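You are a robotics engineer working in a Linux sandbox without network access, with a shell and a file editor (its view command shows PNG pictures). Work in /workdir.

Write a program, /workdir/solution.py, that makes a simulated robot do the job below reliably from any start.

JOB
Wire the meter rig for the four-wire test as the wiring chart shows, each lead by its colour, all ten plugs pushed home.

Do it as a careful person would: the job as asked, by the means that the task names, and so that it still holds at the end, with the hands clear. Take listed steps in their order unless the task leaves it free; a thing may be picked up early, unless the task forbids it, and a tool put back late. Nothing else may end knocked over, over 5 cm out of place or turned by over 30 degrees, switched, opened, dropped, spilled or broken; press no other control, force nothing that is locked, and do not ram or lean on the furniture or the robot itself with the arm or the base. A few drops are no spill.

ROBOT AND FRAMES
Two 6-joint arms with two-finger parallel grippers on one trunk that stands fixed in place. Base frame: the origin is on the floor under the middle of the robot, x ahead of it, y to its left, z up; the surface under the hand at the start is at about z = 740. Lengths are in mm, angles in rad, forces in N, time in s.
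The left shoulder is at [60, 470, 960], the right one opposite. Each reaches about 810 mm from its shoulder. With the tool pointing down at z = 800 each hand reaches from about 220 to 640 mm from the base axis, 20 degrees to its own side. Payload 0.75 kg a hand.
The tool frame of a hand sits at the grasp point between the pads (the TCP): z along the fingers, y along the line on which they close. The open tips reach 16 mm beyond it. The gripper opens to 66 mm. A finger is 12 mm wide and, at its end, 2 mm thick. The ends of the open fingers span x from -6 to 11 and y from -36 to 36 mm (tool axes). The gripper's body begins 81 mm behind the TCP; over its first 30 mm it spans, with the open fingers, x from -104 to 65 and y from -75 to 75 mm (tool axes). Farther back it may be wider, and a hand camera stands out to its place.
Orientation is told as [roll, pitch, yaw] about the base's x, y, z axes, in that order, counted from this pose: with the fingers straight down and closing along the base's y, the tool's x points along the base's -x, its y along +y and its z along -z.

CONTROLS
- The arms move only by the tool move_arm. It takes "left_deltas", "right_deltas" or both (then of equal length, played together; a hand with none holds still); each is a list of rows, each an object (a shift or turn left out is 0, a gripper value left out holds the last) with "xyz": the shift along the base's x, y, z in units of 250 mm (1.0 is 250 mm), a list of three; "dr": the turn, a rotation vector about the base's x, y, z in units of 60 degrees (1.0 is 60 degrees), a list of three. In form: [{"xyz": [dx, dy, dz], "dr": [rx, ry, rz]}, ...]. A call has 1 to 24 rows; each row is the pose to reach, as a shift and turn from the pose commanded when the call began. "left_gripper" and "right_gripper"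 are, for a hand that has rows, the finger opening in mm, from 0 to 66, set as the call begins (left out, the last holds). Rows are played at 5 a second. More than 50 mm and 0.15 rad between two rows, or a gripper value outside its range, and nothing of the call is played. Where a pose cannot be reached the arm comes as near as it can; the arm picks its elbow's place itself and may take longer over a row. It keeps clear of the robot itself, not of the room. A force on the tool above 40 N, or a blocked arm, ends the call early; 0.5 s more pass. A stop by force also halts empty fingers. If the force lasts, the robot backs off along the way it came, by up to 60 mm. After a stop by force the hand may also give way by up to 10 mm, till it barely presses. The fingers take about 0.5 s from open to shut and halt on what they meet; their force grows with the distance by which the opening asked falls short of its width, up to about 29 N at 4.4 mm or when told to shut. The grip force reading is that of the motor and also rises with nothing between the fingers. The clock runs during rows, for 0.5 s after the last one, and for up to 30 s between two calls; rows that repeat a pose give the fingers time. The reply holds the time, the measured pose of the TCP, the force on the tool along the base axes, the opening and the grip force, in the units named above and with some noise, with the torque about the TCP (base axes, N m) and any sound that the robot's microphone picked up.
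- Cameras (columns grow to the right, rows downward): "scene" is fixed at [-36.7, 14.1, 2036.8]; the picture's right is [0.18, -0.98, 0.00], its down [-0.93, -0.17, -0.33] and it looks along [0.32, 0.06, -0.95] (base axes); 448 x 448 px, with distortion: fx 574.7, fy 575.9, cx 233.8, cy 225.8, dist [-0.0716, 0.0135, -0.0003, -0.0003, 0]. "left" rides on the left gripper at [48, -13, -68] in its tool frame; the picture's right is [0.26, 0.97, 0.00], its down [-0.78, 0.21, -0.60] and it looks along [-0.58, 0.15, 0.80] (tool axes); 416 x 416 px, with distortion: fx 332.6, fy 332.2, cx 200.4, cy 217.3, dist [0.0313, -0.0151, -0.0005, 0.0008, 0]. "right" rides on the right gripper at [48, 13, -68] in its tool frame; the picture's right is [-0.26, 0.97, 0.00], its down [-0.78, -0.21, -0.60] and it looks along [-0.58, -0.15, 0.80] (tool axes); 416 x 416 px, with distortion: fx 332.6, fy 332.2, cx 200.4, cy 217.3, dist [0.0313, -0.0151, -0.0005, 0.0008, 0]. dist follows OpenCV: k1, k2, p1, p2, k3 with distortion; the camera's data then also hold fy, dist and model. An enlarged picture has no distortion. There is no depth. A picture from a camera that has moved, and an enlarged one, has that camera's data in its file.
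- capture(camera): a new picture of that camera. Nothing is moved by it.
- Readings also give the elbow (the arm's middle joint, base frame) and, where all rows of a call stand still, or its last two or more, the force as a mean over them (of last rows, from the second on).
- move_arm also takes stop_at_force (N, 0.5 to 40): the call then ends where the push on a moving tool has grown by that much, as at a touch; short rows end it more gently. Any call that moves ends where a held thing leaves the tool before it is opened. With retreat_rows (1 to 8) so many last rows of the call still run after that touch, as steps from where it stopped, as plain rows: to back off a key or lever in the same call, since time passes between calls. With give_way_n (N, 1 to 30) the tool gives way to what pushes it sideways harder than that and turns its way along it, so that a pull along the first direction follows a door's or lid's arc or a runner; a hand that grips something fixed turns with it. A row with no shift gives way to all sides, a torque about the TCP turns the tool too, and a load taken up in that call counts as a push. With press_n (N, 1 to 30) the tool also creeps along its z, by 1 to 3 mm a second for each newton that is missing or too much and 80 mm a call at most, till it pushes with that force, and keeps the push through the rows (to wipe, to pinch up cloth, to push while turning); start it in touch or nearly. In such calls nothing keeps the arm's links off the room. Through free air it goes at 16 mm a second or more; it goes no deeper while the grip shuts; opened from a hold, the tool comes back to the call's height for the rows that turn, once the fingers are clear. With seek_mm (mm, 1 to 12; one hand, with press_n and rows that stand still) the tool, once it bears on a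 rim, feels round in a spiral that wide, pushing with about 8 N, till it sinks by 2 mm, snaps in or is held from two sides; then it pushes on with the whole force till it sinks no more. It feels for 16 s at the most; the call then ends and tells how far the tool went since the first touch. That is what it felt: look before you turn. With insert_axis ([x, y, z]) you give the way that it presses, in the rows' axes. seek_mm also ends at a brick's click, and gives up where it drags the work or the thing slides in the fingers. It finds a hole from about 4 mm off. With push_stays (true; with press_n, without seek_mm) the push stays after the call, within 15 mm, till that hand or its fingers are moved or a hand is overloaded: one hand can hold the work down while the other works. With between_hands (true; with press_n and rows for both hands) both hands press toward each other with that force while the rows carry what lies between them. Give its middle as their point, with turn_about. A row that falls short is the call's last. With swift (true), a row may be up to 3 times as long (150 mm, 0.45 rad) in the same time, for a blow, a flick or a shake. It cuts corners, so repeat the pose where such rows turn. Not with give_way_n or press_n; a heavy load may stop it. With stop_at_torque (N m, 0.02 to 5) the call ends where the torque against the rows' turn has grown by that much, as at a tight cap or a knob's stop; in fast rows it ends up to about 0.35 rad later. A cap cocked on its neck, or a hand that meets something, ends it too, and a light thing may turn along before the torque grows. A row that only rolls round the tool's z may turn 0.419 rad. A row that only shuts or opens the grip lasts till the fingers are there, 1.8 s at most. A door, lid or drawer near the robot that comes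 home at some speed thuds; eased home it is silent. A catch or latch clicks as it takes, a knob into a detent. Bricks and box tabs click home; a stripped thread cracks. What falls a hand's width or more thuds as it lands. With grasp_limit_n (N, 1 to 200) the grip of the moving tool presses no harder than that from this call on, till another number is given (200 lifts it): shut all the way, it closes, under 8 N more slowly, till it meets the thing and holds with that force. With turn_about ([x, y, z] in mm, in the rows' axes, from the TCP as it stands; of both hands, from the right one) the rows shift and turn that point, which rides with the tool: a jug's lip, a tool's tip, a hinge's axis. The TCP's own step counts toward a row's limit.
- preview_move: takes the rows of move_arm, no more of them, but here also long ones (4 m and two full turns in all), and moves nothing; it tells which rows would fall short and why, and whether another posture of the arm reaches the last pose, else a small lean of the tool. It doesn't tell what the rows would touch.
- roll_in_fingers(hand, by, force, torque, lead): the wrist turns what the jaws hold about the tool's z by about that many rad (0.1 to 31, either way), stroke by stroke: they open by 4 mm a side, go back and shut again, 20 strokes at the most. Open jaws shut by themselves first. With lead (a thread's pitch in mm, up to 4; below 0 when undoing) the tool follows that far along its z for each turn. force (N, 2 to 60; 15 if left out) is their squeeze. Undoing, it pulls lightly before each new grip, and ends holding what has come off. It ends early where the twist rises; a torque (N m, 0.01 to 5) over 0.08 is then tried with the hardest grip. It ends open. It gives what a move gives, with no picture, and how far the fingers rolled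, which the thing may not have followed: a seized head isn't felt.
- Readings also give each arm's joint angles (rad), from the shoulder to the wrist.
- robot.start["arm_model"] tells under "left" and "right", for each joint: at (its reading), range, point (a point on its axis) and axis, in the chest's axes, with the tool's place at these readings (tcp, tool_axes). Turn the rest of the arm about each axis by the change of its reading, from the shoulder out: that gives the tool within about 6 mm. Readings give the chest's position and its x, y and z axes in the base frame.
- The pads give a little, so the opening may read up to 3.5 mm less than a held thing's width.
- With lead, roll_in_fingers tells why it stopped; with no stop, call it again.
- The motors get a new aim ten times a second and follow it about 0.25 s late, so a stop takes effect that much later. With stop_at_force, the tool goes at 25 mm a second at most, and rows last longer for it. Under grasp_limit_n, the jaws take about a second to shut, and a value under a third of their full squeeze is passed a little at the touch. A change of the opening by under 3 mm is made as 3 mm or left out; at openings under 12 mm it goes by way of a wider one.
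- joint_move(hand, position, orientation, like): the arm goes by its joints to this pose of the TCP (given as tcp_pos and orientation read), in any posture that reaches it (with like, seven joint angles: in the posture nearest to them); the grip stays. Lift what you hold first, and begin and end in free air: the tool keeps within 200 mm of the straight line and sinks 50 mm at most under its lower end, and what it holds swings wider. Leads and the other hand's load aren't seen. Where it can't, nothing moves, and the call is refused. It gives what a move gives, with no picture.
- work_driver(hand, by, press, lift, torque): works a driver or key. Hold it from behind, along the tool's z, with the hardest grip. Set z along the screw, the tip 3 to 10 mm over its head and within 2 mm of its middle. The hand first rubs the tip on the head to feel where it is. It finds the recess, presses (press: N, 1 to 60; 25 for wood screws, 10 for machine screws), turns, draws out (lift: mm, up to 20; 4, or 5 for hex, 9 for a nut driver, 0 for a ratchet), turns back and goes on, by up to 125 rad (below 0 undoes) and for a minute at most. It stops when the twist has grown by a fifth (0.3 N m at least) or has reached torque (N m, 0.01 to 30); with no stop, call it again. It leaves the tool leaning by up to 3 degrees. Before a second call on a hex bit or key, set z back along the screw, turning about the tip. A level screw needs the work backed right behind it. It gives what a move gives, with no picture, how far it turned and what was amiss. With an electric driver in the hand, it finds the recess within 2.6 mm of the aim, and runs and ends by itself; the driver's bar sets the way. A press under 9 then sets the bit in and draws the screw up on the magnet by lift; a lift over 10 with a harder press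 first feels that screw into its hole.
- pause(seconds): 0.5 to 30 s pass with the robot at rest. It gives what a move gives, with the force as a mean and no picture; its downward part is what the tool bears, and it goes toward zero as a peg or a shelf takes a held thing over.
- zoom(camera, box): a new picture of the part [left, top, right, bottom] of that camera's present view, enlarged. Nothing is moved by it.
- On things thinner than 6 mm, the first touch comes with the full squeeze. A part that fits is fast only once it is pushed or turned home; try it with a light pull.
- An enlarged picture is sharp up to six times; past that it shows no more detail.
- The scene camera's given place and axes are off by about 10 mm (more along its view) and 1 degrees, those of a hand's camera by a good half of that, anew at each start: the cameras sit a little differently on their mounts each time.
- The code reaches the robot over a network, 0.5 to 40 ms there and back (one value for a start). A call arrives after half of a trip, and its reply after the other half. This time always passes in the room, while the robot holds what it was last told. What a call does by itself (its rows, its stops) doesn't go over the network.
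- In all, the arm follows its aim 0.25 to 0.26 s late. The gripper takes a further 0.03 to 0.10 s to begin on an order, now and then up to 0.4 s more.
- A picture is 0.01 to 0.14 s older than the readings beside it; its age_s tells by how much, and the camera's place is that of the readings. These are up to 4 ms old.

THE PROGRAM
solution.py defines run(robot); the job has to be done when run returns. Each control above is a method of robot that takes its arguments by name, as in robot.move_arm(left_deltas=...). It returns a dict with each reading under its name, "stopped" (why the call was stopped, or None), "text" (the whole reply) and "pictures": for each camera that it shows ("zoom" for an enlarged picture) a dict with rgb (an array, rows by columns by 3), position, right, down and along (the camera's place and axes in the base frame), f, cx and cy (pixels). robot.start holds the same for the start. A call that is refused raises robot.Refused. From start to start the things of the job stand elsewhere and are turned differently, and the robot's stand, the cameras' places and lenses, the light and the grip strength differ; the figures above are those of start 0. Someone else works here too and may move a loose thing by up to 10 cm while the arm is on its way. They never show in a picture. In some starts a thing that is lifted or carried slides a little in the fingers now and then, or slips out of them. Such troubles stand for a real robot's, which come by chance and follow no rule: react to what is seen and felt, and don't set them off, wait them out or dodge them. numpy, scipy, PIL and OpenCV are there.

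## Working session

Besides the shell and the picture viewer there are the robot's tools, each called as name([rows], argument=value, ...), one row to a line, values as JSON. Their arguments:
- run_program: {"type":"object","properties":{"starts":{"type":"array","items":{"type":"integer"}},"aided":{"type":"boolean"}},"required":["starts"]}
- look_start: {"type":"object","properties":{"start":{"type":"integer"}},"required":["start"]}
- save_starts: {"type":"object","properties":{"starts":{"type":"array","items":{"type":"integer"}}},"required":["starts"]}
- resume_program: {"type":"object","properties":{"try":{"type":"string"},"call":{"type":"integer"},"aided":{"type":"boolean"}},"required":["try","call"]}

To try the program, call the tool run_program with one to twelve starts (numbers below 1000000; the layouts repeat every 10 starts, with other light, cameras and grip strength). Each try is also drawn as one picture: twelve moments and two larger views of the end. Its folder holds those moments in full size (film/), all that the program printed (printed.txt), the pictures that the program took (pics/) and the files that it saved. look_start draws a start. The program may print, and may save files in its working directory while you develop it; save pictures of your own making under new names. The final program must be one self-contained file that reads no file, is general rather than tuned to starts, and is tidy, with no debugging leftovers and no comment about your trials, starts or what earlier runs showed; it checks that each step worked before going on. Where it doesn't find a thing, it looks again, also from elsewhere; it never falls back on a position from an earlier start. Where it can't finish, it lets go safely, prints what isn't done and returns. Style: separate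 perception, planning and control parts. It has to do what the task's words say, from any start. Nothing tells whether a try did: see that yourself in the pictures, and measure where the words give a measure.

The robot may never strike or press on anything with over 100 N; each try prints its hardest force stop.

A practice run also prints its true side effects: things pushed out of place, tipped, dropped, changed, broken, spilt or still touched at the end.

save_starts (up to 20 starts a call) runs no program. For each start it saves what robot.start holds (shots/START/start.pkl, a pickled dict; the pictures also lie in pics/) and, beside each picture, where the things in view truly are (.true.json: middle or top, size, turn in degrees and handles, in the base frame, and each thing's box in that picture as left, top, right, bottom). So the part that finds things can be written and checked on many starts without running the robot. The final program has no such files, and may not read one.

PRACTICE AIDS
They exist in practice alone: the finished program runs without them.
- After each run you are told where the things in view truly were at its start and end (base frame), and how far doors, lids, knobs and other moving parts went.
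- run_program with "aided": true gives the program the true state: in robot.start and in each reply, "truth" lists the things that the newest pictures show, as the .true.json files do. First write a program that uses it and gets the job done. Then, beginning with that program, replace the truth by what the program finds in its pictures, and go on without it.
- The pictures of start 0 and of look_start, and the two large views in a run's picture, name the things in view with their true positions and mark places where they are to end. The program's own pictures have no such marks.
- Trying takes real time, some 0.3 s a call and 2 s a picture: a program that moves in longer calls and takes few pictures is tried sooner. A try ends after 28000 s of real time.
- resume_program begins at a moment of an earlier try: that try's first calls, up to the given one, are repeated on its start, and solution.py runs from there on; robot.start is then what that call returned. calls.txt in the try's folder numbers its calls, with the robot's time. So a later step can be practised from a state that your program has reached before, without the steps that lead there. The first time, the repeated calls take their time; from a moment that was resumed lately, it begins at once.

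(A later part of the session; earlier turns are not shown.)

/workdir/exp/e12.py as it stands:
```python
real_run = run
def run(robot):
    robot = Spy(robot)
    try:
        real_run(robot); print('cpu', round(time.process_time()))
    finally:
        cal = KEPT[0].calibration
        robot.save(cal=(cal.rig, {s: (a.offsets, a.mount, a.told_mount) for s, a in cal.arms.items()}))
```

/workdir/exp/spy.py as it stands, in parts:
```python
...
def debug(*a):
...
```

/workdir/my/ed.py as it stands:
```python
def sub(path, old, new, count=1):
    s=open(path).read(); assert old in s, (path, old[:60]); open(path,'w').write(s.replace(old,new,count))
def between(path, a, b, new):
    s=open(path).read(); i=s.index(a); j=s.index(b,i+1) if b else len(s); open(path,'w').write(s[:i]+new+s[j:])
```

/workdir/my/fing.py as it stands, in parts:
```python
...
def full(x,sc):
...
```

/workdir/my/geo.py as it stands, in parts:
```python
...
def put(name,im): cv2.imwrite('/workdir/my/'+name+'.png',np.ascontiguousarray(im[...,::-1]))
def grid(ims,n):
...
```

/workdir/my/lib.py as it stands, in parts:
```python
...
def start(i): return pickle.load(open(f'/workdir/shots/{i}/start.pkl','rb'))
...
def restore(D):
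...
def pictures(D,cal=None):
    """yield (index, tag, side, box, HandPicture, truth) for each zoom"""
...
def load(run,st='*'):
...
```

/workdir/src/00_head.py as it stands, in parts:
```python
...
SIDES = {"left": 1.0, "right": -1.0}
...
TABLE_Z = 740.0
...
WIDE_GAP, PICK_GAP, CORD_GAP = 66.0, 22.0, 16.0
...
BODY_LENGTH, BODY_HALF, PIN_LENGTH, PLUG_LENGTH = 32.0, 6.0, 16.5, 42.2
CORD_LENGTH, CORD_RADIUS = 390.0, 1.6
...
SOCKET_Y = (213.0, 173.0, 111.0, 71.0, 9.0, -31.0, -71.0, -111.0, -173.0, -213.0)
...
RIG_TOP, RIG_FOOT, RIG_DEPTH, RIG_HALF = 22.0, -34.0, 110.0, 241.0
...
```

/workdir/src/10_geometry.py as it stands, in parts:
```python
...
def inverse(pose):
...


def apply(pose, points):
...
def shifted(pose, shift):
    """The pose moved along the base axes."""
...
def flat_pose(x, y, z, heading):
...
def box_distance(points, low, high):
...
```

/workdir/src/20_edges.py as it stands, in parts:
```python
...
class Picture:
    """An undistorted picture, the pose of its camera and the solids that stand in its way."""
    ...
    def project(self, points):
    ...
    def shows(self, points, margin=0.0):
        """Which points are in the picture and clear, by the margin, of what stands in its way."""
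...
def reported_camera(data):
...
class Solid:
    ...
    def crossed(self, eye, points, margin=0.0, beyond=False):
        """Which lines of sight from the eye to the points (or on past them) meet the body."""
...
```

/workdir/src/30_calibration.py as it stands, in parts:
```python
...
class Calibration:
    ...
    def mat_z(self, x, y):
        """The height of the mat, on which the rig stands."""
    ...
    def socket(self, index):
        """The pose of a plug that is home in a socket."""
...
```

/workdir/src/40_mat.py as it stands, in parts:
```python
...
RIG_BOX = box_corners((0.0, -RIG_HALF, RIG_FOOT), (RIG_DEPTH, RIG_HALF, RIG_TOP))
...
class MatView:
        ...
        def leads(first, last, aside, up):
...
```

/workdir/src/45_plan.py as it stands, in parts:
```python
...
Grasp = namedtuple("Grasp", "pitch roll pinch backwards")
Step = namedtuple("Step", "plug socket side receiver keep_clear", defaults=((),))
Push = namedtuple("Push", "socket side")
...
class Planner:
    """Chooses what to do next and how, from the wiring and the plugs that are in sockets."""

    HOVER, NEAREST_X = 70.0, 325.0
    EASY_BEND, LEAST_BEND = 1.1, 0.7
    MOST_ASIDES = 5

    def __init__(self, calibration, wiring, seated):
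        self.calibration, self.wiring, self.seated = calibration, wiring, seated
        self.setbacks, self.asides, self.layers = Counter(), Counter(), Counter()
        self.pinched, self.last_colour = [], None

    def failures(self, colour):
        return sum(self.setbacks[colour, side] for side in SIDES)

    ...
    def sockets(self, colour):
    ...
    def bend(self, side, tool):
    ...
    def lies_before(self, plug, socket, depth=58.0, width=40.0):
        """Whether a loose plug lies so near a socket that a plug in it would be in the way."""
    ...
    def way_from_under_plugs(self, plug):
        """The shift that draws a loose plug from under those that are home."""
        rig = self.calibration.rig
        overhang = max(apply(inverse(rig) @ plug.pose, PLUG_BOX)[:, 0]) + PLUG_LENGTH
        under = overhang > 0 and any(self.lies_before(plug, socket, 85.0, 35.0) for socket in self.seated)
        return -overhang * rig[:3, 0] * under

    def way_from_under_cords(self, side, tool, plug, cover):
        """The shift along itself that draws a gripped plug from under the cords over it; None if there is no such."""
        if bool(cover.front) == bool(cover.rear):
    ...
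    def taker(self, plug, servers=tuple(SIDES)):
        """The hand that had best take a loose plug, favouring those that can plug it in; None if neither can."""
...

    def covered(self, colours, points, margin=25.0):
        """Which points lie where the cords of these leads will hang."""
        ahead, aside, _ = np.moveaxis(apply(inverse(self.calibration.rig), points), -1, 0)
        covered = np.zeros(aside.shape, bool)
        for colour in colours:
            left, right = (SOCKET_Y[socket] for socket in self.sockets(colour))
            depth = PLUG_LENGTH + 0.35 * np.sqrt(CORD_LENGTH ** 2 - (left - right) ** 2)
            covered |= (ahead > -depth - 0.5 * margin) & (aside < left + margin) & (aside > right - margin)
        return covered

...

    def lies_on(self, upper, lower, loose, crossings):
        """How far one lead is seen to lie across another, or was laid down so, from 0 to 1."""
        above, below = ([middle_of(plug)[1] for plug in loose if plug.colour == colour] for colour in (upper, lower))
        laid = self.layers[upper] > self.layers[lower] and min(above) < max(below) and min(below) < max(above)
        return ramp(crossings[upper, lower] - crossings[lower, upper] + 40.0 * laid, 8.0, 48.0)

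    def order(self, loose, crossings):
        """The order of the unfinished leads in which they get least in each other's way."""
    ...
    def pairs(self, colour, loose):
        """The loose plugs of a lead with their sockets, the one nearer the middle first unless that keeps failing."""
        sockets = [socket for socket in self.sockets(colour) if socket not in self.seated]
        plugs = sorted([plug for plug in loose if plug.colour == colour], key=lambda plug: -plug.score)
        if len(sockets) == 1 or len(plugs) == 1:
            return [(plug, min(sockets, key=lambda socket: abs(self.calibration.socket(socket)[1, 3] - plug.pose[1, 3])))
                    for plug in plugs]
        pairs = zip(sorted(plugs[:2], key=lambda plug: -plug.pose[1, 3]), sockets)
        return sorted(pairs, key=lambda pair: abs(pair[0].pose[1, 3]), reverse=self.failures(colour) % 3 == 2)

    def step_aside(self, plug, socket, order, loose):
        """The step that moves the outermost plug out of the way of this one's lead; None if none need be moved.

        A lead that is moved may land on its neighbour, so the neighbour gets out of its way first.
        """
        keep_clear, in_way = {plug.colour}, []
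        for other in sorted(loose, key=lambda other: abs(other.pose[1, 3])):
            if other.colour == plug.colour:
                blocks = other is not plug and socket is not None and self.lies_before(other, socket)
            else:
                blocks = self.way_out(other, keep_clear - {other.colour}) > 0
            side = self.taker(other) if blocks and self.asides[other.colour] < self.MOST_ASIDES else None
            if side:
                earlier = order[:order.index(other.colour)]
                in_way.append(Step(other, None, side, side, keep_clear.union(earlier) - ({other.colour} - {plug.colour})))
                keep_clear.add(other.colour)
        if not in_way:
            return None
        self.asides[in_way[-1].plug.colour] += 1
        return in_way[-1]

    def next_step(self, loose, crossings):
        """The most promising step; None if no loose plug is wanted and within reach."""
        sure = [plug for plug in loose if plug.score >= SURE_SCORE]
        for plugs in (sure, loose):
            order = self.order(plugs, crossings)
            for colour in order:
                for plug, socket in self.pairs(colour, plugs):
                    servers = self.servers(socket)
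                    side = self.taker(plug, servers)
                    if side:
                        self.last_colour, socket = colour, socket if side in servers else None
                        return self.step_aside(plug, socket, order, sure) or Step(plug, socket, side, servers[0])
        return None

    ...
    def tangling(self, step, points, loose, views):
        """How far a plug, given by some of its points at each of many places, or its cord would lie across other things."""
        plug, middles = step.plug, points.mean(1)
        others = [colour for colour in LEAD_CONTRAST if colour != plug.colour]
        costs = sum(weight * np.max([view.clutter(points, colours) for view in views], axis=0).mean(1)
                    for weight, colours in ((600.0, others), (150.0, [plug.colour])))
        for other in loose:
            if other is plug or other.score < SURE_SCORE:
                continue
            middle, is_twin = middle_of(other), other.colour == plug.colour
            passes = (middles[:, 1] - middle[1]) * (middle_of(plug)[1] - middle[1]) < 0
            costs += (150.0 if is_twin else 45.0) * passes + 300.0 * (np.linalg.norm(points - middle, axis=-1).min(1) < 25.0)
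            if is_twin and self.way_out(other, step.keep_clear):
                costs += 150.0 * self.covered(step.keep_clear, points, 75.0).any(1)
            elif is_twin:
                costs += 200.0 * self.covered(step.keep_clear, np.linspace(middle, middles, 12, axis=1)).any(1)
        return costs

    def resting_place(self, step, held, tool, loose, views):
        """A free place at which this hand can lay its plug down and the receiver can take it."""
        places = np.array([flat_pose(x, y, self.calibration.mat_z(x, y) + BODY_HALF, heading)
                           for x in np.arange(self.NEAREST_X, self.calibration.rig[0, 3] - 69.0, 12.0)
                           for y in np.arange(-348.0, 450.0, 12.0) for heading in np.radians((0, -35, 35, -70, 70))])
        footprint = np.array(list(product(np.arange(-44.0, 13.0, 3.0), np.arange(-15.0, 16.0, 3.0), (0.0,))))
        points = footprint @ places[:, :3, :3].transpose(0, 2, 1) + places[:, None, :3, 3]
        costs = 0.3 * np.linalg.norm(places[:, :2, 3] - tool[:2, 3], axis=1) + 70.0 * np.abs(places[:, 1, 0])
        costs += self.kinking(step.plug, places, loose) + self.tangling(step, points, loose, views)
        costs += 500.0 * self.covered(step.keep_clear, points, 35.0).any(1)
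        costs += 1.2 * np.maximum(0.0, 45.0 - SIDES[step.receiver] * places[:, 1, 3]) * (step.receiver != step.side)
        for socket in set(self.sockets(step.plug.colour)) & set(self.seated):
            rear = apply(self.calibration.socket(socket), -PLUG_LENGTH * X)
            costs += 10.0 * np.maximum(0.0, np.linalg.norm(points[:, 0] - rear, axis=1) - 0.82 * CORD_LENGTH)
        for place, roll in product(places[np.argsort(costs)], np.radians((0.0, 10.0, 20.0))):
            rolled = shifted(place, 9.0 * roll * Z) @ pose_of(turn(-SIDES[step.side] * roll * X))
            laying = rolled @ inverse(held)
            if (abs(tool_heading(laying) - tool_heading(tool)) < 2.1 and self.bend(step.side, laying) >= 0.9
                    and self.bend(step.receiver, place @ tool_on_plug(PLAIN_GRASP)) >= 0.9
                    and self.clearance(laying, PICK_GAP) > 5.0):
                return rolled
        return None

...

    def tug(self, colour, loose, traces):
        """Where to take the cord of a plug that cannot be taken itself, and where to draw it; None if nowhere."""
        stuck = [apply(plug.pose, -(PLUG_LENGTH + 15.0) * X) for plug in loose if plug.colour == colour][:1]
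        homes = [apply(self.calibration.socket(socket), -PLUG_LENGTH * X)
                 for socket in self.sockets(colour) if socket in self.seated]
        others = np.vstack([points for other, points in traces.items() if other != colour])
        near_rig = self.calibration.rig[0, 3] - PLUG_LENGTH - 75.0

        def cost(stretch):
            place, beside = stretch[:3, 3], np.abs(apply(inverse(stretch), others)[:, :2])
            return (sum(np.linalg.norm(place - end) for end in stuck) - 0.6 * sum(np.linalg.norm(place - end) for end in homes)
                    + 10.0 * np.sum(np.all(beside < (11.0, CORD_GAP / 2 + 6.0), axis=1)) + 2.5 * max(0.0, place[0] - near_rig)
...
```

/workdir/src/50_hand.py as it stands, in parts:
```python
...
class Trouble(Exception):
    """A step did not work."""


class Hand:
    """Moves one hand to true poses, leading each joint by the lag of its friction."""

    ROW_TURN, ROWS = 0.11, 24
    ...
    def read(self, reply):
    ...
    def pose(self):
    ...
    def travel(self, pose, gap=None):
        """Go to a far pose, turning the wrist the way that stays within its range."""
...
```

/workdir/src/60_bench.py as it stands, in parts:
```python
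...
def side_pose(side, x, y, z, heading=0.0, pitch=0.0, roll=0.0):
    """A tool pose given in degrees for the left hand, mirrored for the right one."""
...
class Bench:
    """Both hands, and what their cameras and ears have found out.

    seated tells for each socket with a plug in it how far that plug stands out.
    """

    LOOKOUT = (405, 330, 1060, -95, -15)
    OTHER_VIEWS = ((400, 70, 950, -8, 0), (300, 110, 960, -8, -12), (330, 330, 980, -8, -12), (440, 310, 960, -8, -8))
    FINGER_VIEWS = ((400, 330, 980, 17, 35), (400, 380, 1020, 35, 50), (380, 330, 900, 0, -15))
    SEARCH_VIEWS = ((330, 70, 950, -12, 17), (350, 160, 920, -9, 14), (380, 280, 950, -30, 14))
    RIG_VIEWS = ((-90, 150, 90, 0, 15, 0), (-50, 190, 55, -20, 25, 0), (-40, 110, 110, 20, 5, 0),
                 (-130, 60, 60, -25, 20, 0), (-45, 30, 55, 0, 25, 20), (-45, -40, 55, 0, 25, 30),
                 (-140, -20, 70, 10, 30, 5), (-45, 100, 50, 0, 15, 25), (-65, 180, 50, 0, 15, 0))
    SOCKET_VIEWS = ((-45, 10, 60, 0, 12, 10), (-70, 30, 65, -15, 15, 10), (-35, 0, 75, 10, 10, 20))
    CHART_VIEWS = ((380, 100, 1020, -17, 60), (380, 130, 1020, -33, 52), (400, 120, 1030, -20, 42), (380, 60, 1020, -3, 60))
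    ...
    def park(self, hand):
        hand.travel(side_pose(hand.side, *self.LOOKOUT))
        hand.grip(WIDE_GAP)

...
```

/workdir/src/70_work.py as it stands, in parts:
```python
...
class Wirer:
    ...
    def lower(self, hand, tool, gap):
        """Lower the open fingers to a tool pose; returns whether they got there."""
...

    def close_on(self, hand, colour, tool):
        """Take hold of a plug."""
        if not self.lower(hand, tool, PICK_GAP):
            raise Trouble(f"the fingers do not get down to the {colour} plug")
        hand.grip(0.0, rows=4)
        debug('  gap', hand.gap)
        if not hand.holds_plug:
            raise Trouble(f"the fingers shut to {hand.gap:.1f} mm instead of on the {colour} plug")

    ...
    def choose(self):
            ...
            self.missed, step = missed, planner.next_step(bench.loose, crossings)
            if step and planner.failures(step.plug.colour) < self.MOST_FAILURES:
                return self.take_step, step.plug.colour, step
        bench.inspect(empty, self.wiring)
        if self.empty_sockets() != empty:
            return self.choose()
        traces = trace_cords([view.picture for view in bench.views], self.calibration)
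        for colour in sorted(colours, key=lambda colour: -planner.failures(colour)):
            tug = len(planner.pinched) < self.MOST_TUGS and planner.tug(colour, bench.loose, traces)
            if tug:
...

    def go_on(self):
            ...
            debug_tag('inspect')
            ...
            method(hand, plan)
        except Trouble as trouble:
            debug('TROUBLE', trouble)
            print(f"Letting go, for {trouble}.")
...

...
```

View /workdir/my/show.png

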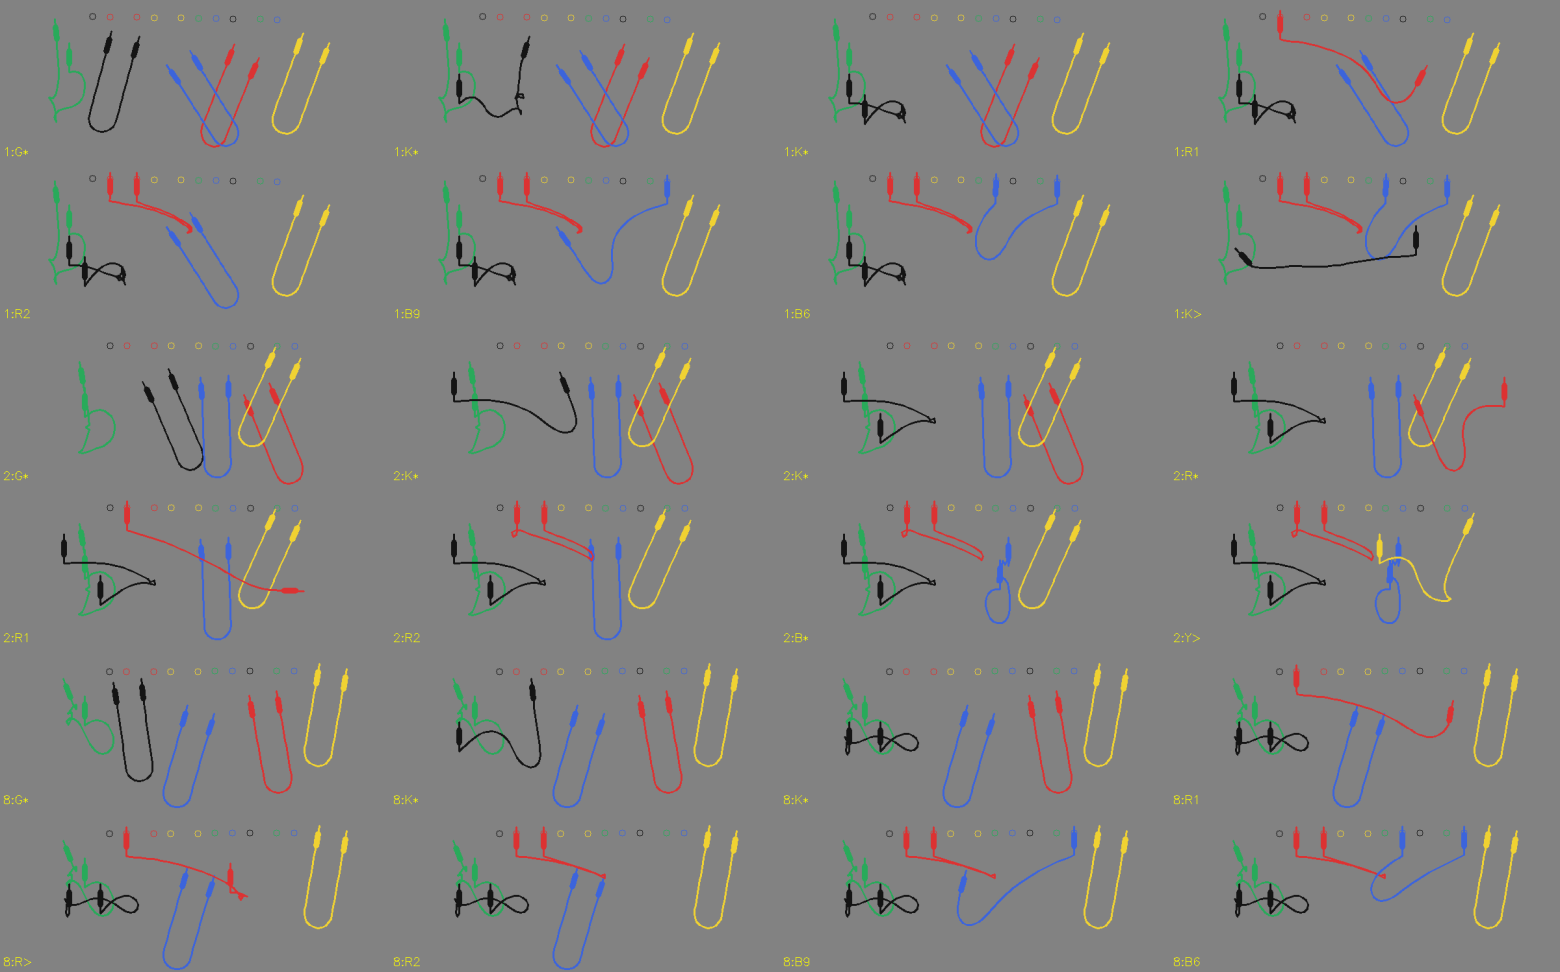

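```bash
cd /workdir && python3 - <<'E'
exec(open('my/ed.py').read())
p='src/45_plan.py'
sub(p,'"plug socket side receiver keep_clear", defaults=((),))','"plug socket side receiver keep_clear", defaults=({},))')
between(p,'    def covered(','    def lies_on(','''    def covered(self, margins, points):
        """Which points lie where the cords of some leads will hang, given a margin for each of their colours."""
        ahead, aside, _ = np.moveaxis(apply(inverse(self.calibration.rig), points), -1, 0)
        covered = np.zeros(aside.shape, bool)
        for colour, margin in margins.items():
            left, right = (SOCKET_Y[socket] for socket in self.sockets(colour))
            depth = PLUG_LENGTH + 0.35 * np.sqrt(CORD_LENGTH ** 2 - (left - right) ** 2)
            covered |= (ahead > -depth - 0.5 * margin) & (aside < left + margin) & (aside > right - margin)
        return covered

    def way_out(self, plug, colours, margin=25.0):
        """How far a loose plug has to be moved to be clear of the cords of these leads."""
        shifts = np.multiply.outer(np.arange(0.0, 600.0, 20.0), [Y, -Y, -X])
        points = apply(plug.pose, np.outer([0.0, -PLUG_LENGTH], X)) + shifts[:, :, None]
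        clear = ~self.covered(dict.fromkeys(colours, margin), points).any(-1)
        return 20.0 * np.argmax((clear & (points[..., 0].min(-1) > self.NEAREST_X - PLUG_LENGTH)).any(-1))

''')
between(p,'    def step_aside(','    def next_step(','''    def step_aside(self, plug, socket, order, loose):
        """The step that moves a loose plug out of the way of this one's lead; None if none need be moved.

        Plugs make way toward the far side, the outermost first, so that their leads do not get crossed.
        """
        edges = [self.calibration.socket(socket)[1, 3] for socket in self.sockets(plug.colour)]
        away, room, step = np.sign(np.mean(edges) - plug.pose[1, 3]), 0.0, None
        for other in sorted(loose, key=lambda other: away * other.pose[1, 3]):
            if other.colour == plug.colour:
                blocks = other is not plug and socket is not None and self.lies_before(other, socket)
            else:
                blocks = self.way_out(other, [plug.colour], 25.0 + 1.15 * room) > 0
            side = self.taker(other) if blocks and self.asides[other.colour] < self.MOST_ASIDES else None
            if side:
                keep_clear = dict.fromkeys(order[:order.index(other.colour)], 35.0) | {plug.colour: 35.0 + room}
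                step = Step(other, None, side, side, keep_clear)
                room += self.BERTH * (away * other.pose[1, 3] > min(away * np.array(edges)) - 15.0)
        if step:
            self.asides[step.plug.colour] += 1
        return step

''')
sub(p,'''    MOST_ASIDES = 5
''','''    BERTH, MOST_ASIDES = 42.0, 5
''')
sub(p,'''            if is_twin and self.way_out(other, step.keep_clear):
                costs += 150.0 * self.covered(step.keep_clear, points, 75.0).any(1)
            elif is_twin:
''','''            if is_twin:
''')
sub(p,'axis=-1).min(1) < 25.0)','axis=-1).min(1) < 18.0)')
sub(p,'self.covered(step.keep_clear, points, 35.0).any(1)','self.covered(step.keep_clear, points).any(1)')
sub(p,'np.arange(-348.0, 450.0, 12.0)','np.arange(-348.0, 470.0, 12.0)')
E
export OMP_NUM_THREADS=1 OPENBLAS_NUM_THREADS=1; python3 my/mock.py 1 2 8
python3 - <<'E'
exec(open('my/lib.py').read())
D=load(31,21); cal=restore(D); g=[p for i,tag,s,box,p,tr in pictures(D,cal) if tag=='survey'][:8]
for x in (280,330,380,430,480):
    y=np.arange(-500,600,5.); P=np.c_[np.full(len(y),x),y,np.full(len(y),746)]; ok=np.any([p.shows(P,1.5) for p in g],0); print(x,y[ok].min(),y[ok].max())
E
```

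```text
0 20 G* G* K* K* R1 R2 Y* Y* B9 B6 K0 K> K7 G> G8 G5 Y> Y3 Y> Y4
1 18 G* G* K* K* R1 R2 B9 B6 K> K7 K0 G> G8 G5 Y> Y3 Y> Y4
2 19 G* G* K* K* B* Y> Y3 Y> Y4 R1 R2 B9 B6 K> K7 K0 G> G8 G5
3 17 K* K* R1 R2 B* Y> Y3 Y> Y4 B9 B6 K> K7 K0 G> G8 G5
4 18 G* G* K* R1 R2 Y* B9 B6 G> G8 G5 K> K7 K0 Y> Y3 Y> Y4
5 18 G* G* K* K* R1 R2 B9 B6 K0 K> K7 G> G8 G5 Y> Y3 Y> Y4
6 18 G* G* K* K* R1 R> R2 B9 B6 K0 K> K7 G> G8 G5 Y> Y3 Y4
7 19 G* G* K* K* R1 R> R2 B9 B6 K0 K> K7 G> G8 G5 Y> Y3 Y> Y4
8 19 G* G* K* K* R1 R> R2 B9 B6 K> K7 K0 G> G8 G5 Y> Y3 Y> Y4
9 20 G* G* K* K* R1 R> R2 B* Y> Y3 Y> Y4 B9 B6 K0 K> K7 G> G8 G5
280 -440.0 395.0
330 -450.0 400.0
380 -465.0 410.0
430 -480.0 420.0
480 -490.0 425.0
```

View /workdir/my/show.png

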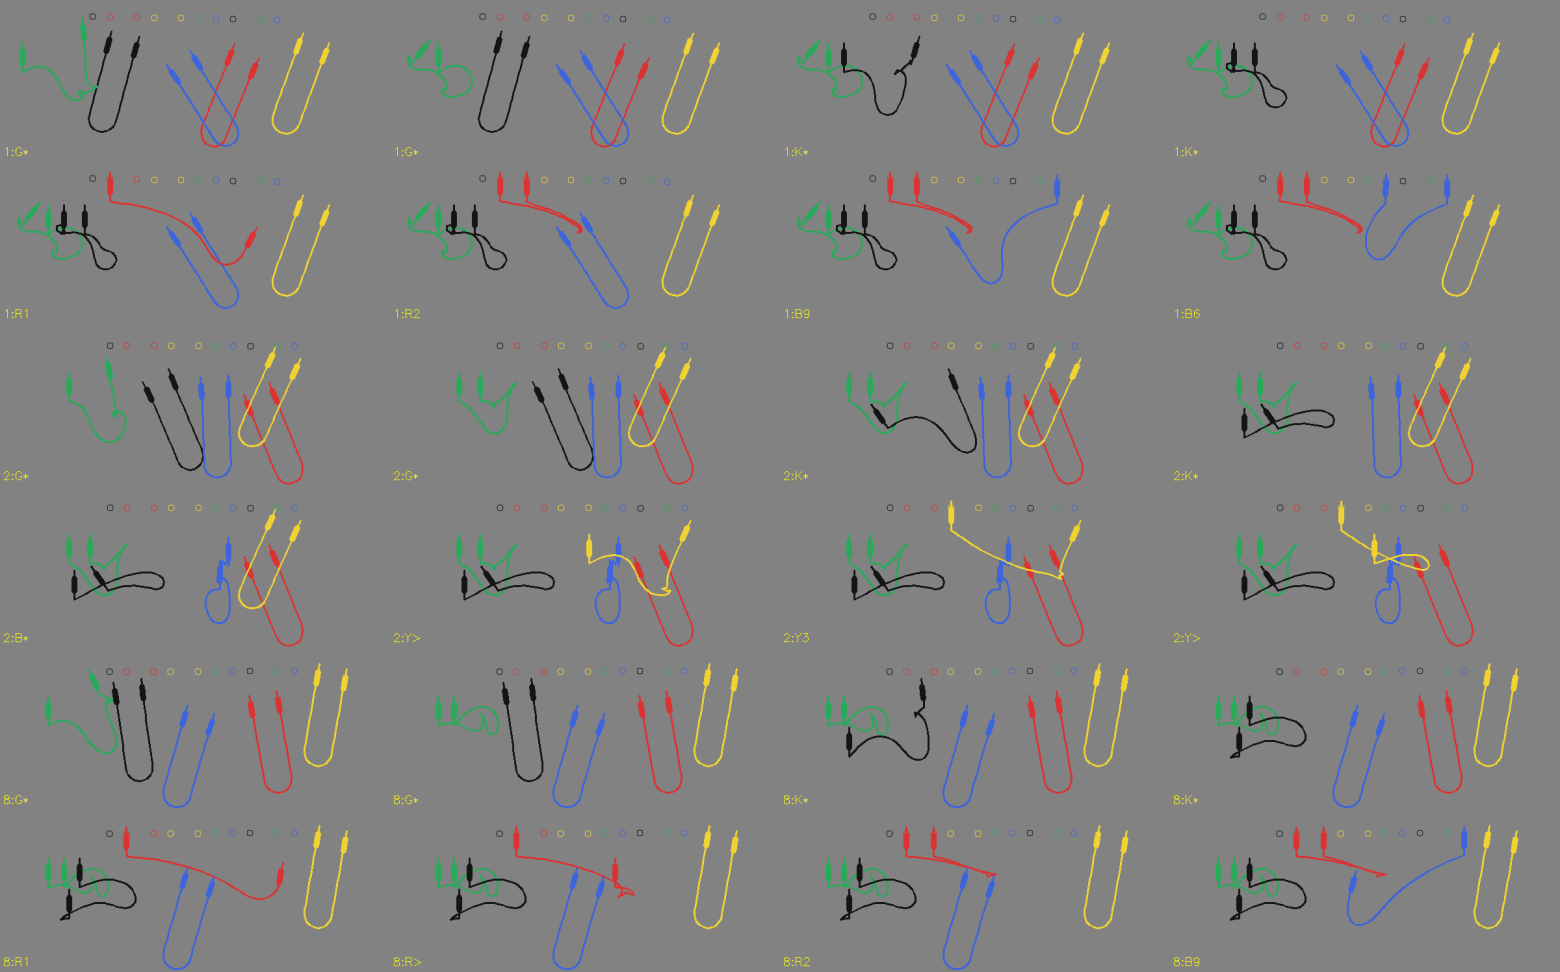

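```bash
cd /workdir && python3 - <<'E'
exec(open('my/lib.py').read())
ims=[]
x,y=np.mgrid[720:120:-2.0,700:-700:-2.0]; P=np.stack([x,y,np.full(x.shape,741.)],-1)
for i in range(10):
    s=start(i)['pictures']['scene']; p=Picture(s,reported_camera(s)); px=p.project(P); r2=np.sum(((px-p.centre)/p.f)**2,-1,keepdims=True); px=p.centre+(px-p.centre)*(1-0.07*r2)
    im=cv2.remap(p.rgb,px.astype(np.float32),None,cv2.INTER_LINEAR).astype(np.uint8)
    for yy in (470,-350): cv2.line(im,(int((700-yy)/2),0),(int((700-yy)/2),299),(255,0,255),1)
    ims.append(cv2.resize(im,(520,223),interpolation=cv2.INTER_AREA))
put('show',grid(ims,3))
D=load(31,21); cal=restore(D); g=[p for i,tag,s,box,p,tr in pictures(D,cal) if tag=='survey'][:8]
for x in (280,380,480):
    y=np.arange(-600,600,5.); P=np.c_[np.full(len(y),x),y,np.full(len(y),746)]
    print(x,[(y[ok].min(),y[ok].max()) for ok in (np.any([p.shows(P,1.5) for p in h],0) for h in (g[:4],g[4:]))])
E
```

```text
280 [(np.float64(-200.0), np.float64(395.0)), (np.float64(-440.0), np.float64(100.0))]
380 [(np.float64(-200.0), np.float64(410.0)), (np.float64(-465.0), np.float64(85.0))]
480 [(np.float64(-205.0), np.float64(425.0)), (np.float64(-490.0), np.float64(65.0))]
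```

View /workdir/my/show.png

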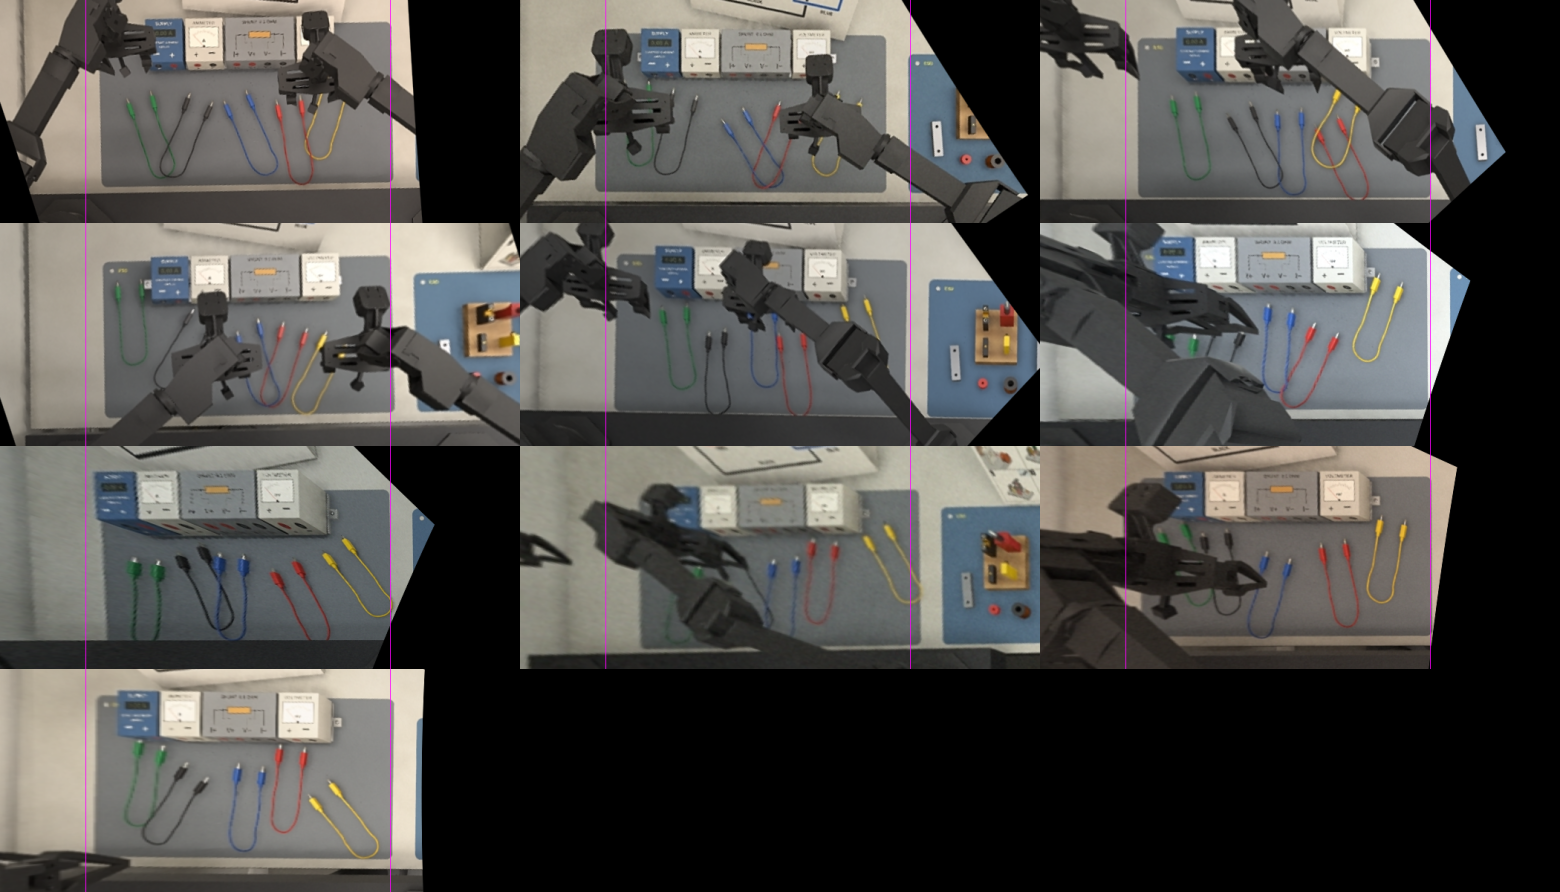

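```bash
cd /workdir && cat src/00_head.py && sed -n 60,139p src/30_calibration.py
```

```text
"""Wire the meter rig for the four-wire test with five patch leads.

Lengths are in mm and angles in rad; a pose is a 4 x 4 matrix in the base frame.
A plug's frame sits on the front of its body with x along the pin. The rig's frame
sits mid-way along the row of sockets with x into them, y to the left and z up.
"""

from collections import Counter, namedtuple
from contextlib import suppress
from itertools import permutations, product

import cv2
import numpy as np
from scipy.ndimage import map_coordinates, median_filter
from scipy.spatial import ConvexHull
from scipy.spatial.transform import Rotation

SIDES = {"left": 1.0, "right": -1.0}
FINGERS_DOWN = np.diag([-1.0, 1.0, -1.0])
ELBOW_STRAIGHT = 0.21
WIDEST_HEADING = 1.95
PICTURE_SIZE = 416
EDGES_PER_CLUE = 6.0
TABLE_Z = 740.0
STAND_EDGE, STAND_TOP = 190.0, 835.0

# A finger's end in the tool frame.
TIP_Z, TIP_FRONT, TIP_REAR, TIP_THICKNESS = 15.1, -1.3, 8.7, 1.7
FINGERTIP = np.array([(TIP_FRONT + TIP_REAR) / 2, 0.0, TIP_Z])
WIDE_GAP, PICK_GAP, CORD_GAP = 66.0, 22.0, 16.0

# The plugs.
BODY_LENGTH, BODY_HALF, PIN_LENGTH, PLUG_LENGTH = 32.0, 6.0, 16.5, 42.2
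CORD_LENGTH, CORD_RADIUS = 390.0, 1.6

# The rig: its sockets from left to right, and the heights of its top and foot over them.
SOCKET_Y = (213.0, 173.0, 111.0, 71.0, 9.0, -31.0, -71.0, -111.0, -173.0, -213.0)
RED_SOCKETS = (1, 2, 4, 5, 8)
RIG_TOP, RIG_FOOT, RIG_DEPTH, RIG_HALF = 22.0, -34.0, 110.0, 241.0
SOCKET_Z = TABLE_Z - RIG_FOOT
        super().__init__(data, self.tool @ model.mount, finger_solids(self.tool, gap))


def fit_fingers(overview, details, gap, mount):
    """Fit of the tool's pose in its camera's frame; None if the fingers do not stand out."""
    spread, pose = [8.0] * 3 + [0.012] * 3, inverse(mount)
    for pictures, reaches in (([overview], (14, 10, 6, 4, 2, 1)), (details, (2, 1, 0.6, 0.4, 0.4))):
        views = [(Picture(picture.data, np.eye(4)), finger_edges(gap)) for picture in pictures]
        fit = fit_edges(views, pose, spread, reaches, prior=inverse(mount))
        pose = fit.pose
    return fit if fit.found >= 150 and fit.share >= 0.9 else None


Sighting = namedtuple("Sighting", "side camera angles rig whitener")


class Calibration:
    """Fits joint offsets, camera mounts and the rig's pose to what the hand cameras have seen."""

    def __init__(self, start):
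        self.arms = {side: ArmModel(start, side) for side in SIDES}
        self.fingers, self.sightings, self.rig = {}, [], None

    def mat_z(self, x, y):
        """The height of the mat, on which the rig stands."""
        normal, foot = self.rig[:3, 2], apply(self.rig, RIG_FOOT * Z)
        return foot[2] - normal[0] * (x - foot[0]) - normal[1] * (y - foot[1])

    def socket(self, index):
        """The pose of a plug that is home in a socket."""
        return self.rig @ pose_of(position=SOCKET_Y[index] * Y)

    def add_fingers(self, side, fit):
        """Take the tool's pose as seen from its camera."""
        self.fingers[side] = fit.pose, whitener(fit, [0.1] * 3 + [0.003] * 3)
        self.arms[side].mount = inverse(fit.pose)

    def add_sighting(self, side, picture, fit):
        seen = inverse(picture.pose) @ fit.pose
        noise = whitener(fit, [0.15] * 3 + [0.001] * 3, inverse(seen))
        self.sightings.append(Sighting(side, picture.told, picture.angles, seen, noise))
        if self.rig is None:
            self.rig = flat_pose(*fit.pose[:2, 3], SOCKET_Z, heading_of(fit.pose))

    def solve(self):
        """Update the estimates by robust least squares."""
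        angles = [self.arms[s.side].angles_at(s.camera, s.angles) for s in self.sightings]

        def unpack(change):
            arms = {side: (self.arms[side].offsets + part[:6], self.arms[side].mount @ step_pose(part[6:]))
                    for side, part in zip(SIDES, change[6:].reshape(2, 12))}
            return self.rig @ step_pose(change[:6]), arms

        def misses(change):
            rig, arms = unpack(change)
            parts = []
            for sighting, reading in zip(self.sightings, angles):
                offsets, mount = arms[sighting.side]
                camera = self.arms[sighting.side].kinematics.forward(reading + offsets) @ mount
                parts.append(sighting.whitener @ pose_step(inverse(camera @ sighting.rig) @ rig))
            for side, (offsets, mount) in arms.items():
                tool, noise = self.fingers.get(side, (inverse(self.arms[side].mount), np.eye(6)))
                parts += [noise @ pose_step(inverse(mount @ tool)), offsets / 0.03]
            return np.concatenate(parts + [rig[2, :2] / 0.001, [(rig[2, 3] - SOCKET_Z) / 5.0]])

        scale = np.r_[POSE_SCALE, np.tile(np.r_[np.full(6, 0.005), POSE_SCALE], 2)]
        change = np.zeros(30)
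        for _ in range(3):
            miss = misses(change)
            slopes = np.transpose([misses(change + 0.01 * step) - miss for step in np.diag(scale)]) / 0.01
            weights = np.ones(len(miss))
            for _ in range(4):
                step = np.linalg.lstsq(slopes * weights[:, None], -miss * weights, rcond=None)[0]
                weights = 1.0 / np.sqrt(1.0 + ((miss + slopes @ step) / 4.0) ** 2)
            change += step * scale
            if np.abs(step).max() < 1.0:
                break
        self.rig, arms = unpack(change)
        for side, (offsets, mount) in arms.items():
            self.arms[side].offsets, self.arms[side].mount = offsets, mount
```

```bash
cd /workdir && python3 - <<'E'
exec(open('my/ed.py').read())
p='src/45_plan.py'
sub(p,'''        places = np.array([flat_pose(x, y, self.calibration.mat_z(x, y) + BODY_HALF, heading)
                           for x in np.arange(self.NEAREST_X, self.calibration.rig[0, 3] - 69.0, 12.0)
                           for y in np.arange(-348.0, 470.0, 12.0) for heading in np.radians((0, -35, 35, -70, 70))])
''','''        rig = self.calibration.rig
        places = np.array([flat_pose(x, y, self.calibration.mat_z(x, y) + BODY_HALF, heading)
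                           for x in np.arange(self.NEAREST_X, rig[0, 3], 12.0)
                           for y in rig[1, 3] + np.arange(-MAT_HALF + 15.0, MAT_HALF - 10.0, 10.0)
                           for heading in np.radians((0, -35, 35, -70, 70))])
        places = places[box_distance(apply(inverse(rig), places[:, :3, 3]), RIG_BOX.min(0), RIG_BOX.max(0)) > 69.0]
''')
sub('src/00_head.py','SOCKET_Z = TABLE_Z - RIG_FOOT\n','SOCKET_Z = TABLE_Z - RIG_FOOT\nMAT_HALF = 390.0\n')
p='src/60_bench.py'
sub(p,'LOOKOUT = (405, 330, 1060, -95, -15)','LOOKOUT = (405, 360, 1060, -95, -15)')
sub(p,'''        hand.travel(side_pose(hand.side, *self.LOOKOUT))
''','''        middle = 0.0 if self.calibration.rig is None else self.calibration.rig[1, 3]
        hand.travel(shifted(side_pose(hand.side, *self.LOOKOUT), middle * Y))
''')
p='src/70_work.py'
sub(p,'''    def close_on(self, hand, colour, tool):
        """Take hold of a plug."""
        if not self.lower(hand, tool, PICK_GAP):''','''    def close_on(self, hand, colour, tool):
        """Take hold of a plug; after a failure, with the fingers less open so that they fit in beside it."""
        if not self.lower(hand, tool, PICK_GAP - 5.0 * (self.planner.failures(colour) % 2)):''')
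sub(p,'''            tug = len(planner.pinched) < self.MOST_TUGS and planner.tug(colour, bench.loose, traces)''',
'''            stuck = [plug for plug in ([step.plug] if step else []) + bench.loose if plug.colour == colour][:1]
            tug = len(planner.pinched) < self.MOST_TUGS and planner.tug(colour, stuck, traces)''')
p='src/45_plan.py'
sub(p,'def tug(self, colour, loose, traces):','def tug(self, colour, plugs, traces):')
sub(p,'for plug in loose if plug.colour == colour][:1]\n        homes','for plug in plugs]\n        homes')
E
cat > /tmp/t.py <<'E'
exec(open('my/lib.py').read())
D=load(31,21); cal=restore(D)
for s in SIDES:
    for m in (0,52,110): print(s,m,round(cal.arms[s].bend(shifted(side_pose(s,*Bench.LOOKOUT),m*Y)),2),end='; ')
E
python3 /tmp/t.py; export OMP_NUM_THREADS=1 OPENBLAS_NUM_THREADS=1; python3 my/mock.py
```

```text
left 0 1.53; left 52 1.6; left 110 1.65; right 0 1.53; right 52 1.42; right 110 1.25; 0 19 G* G* K* K* R1 R2 Y* Y* B9 B6 K7 K0 G> G8 G5 Y> Y3 Y> Y4
1 18 G* G* K* K* R1 R2 B9 B6 K> K7 K0 G> G8 G5 Y> Y3 Y> Y4
2 19 G* G* K* K* B* Y> Y3 Y> Y4 R1 R2 B9 B6 K> K7 K0 G> G8 G5
3 17 K* K* R1 R2 B* Y> Y3 Y> Y4 B9 B6 K0 K> K7 G> G8 G5
4 18 G* G* K* R1 R2 Y* B9 B6 G> G8 G5 K> K7 K0 Y> Y3 Y> Y4
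5 18 G* G* K* K* R1 R2 B9 B6 K0 K> K7 G> G8 G5 Y> Y3 Y> Y4
6 18 G* G* K* K* R1 R> R2 B9 B6 K> K7 K0 G> G8 G5 Y> Y3 Y4
7 19 G* G* K* K* R1 R> R2 B9 B6 K0 K> K7 G> G8 G5 Y> Y3 Y> Y4
8 19 G* G* K* K* R1 R> R2 B9 B6 K> K7 K0 G> G8 G5 Y> Y3 Y> Y4
9 20 G* G* K* K* R1 R> R2 B* Y> Y3 Y> Y4 B6 B9 K0 K> K7 G> G8 G5
```

```bash
cd /workdir && python3 - <<'E'
exec(open('my/ed.py').read())
sub('src/50_hand.py','''    """A step did not work."""

''','''    """A step did not work."""


MISHAPS = (Trouble, ValueError, RuntimeError, cv2.error)  # the others come from a fit that has no solution

''')
p='src/70_work.py'
sub(p,'''        except Trouble as trouble:
            debug('TROUBLE', trouble)''','''        except MISHAPS as trouble:
            debug('TROUBLE', trouble, '' if isinstance(trouble, Trouble) else 'EXCEPTION')''')
sub(p,'''            except Trouble as trouble:
                debug('TROUBLE2', trouble)''','''            except MISHAPS as trouble:
                debug('TROUBLE2', trouble, '' if isinstance(trouble, Trouble) else 'EXCEPTION')''')
sub('src/80_run.py','except Trouble as trouble','except MISHAPS as trouble')
E
./build.sh exp/spy.py exp/e12.py; cat my/sum.py
```

```text
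2261 solution.py
import sys,re,glob
for d in sorted(glob.glob(f'/workdir/runs/{int(sys.argv[1]):03d}_start*')):
    if len(sys.argv)>2 and d.split('start')[-1] not in sys.argv[2:]: continue
    out=[]
    for l in open(d+'/dbg.txt'):
        n=l.split(']')[0][1:]
        m=re.search(r'STEP (\w+) (\w+) \[.*?\] \((\w+), .(\w)',l)
        if m: out.append(f"\n  {n}" *(len(out)%14==0 or 0)+f" {'AGAIN ' if m[1]=='push_again' else ''}{'K' if m[2]=='black' else m[2][0].upper()}{'>' if m[3]=='None' else m[3]}{m[4]}")
        elif 'STEP push_again' in l: out.append(' AGAIN'+l.split('push_again')[1].strip().replace('Push',''))
        elif 'STEP tug' in l: out.append(f" TUG({l.split()[3]}@{n})")
        elif 'TROUBLE' in l: out[-1]+=f"[{n}:{re.sub(r'the |plug ','',l.split('TROUBLE')[1].strip())[:34]}]"
        elif 'pushed' in l: out[-1]+=('' if 'snap' in l else f'(jam{n})')+('(STOP)' if 'STOP' in l else '')+('(pop)' if 'pop' in l else '')
        elif 'OVERLAID' in l: out[-1]+='~'
        elif 'RIDDEN' in l: out[-1]+='(ridden)'
        elif '  rim' in l: out[-1]+='(rim)'
    print(d.split('/')[-1],''.join(out))
```

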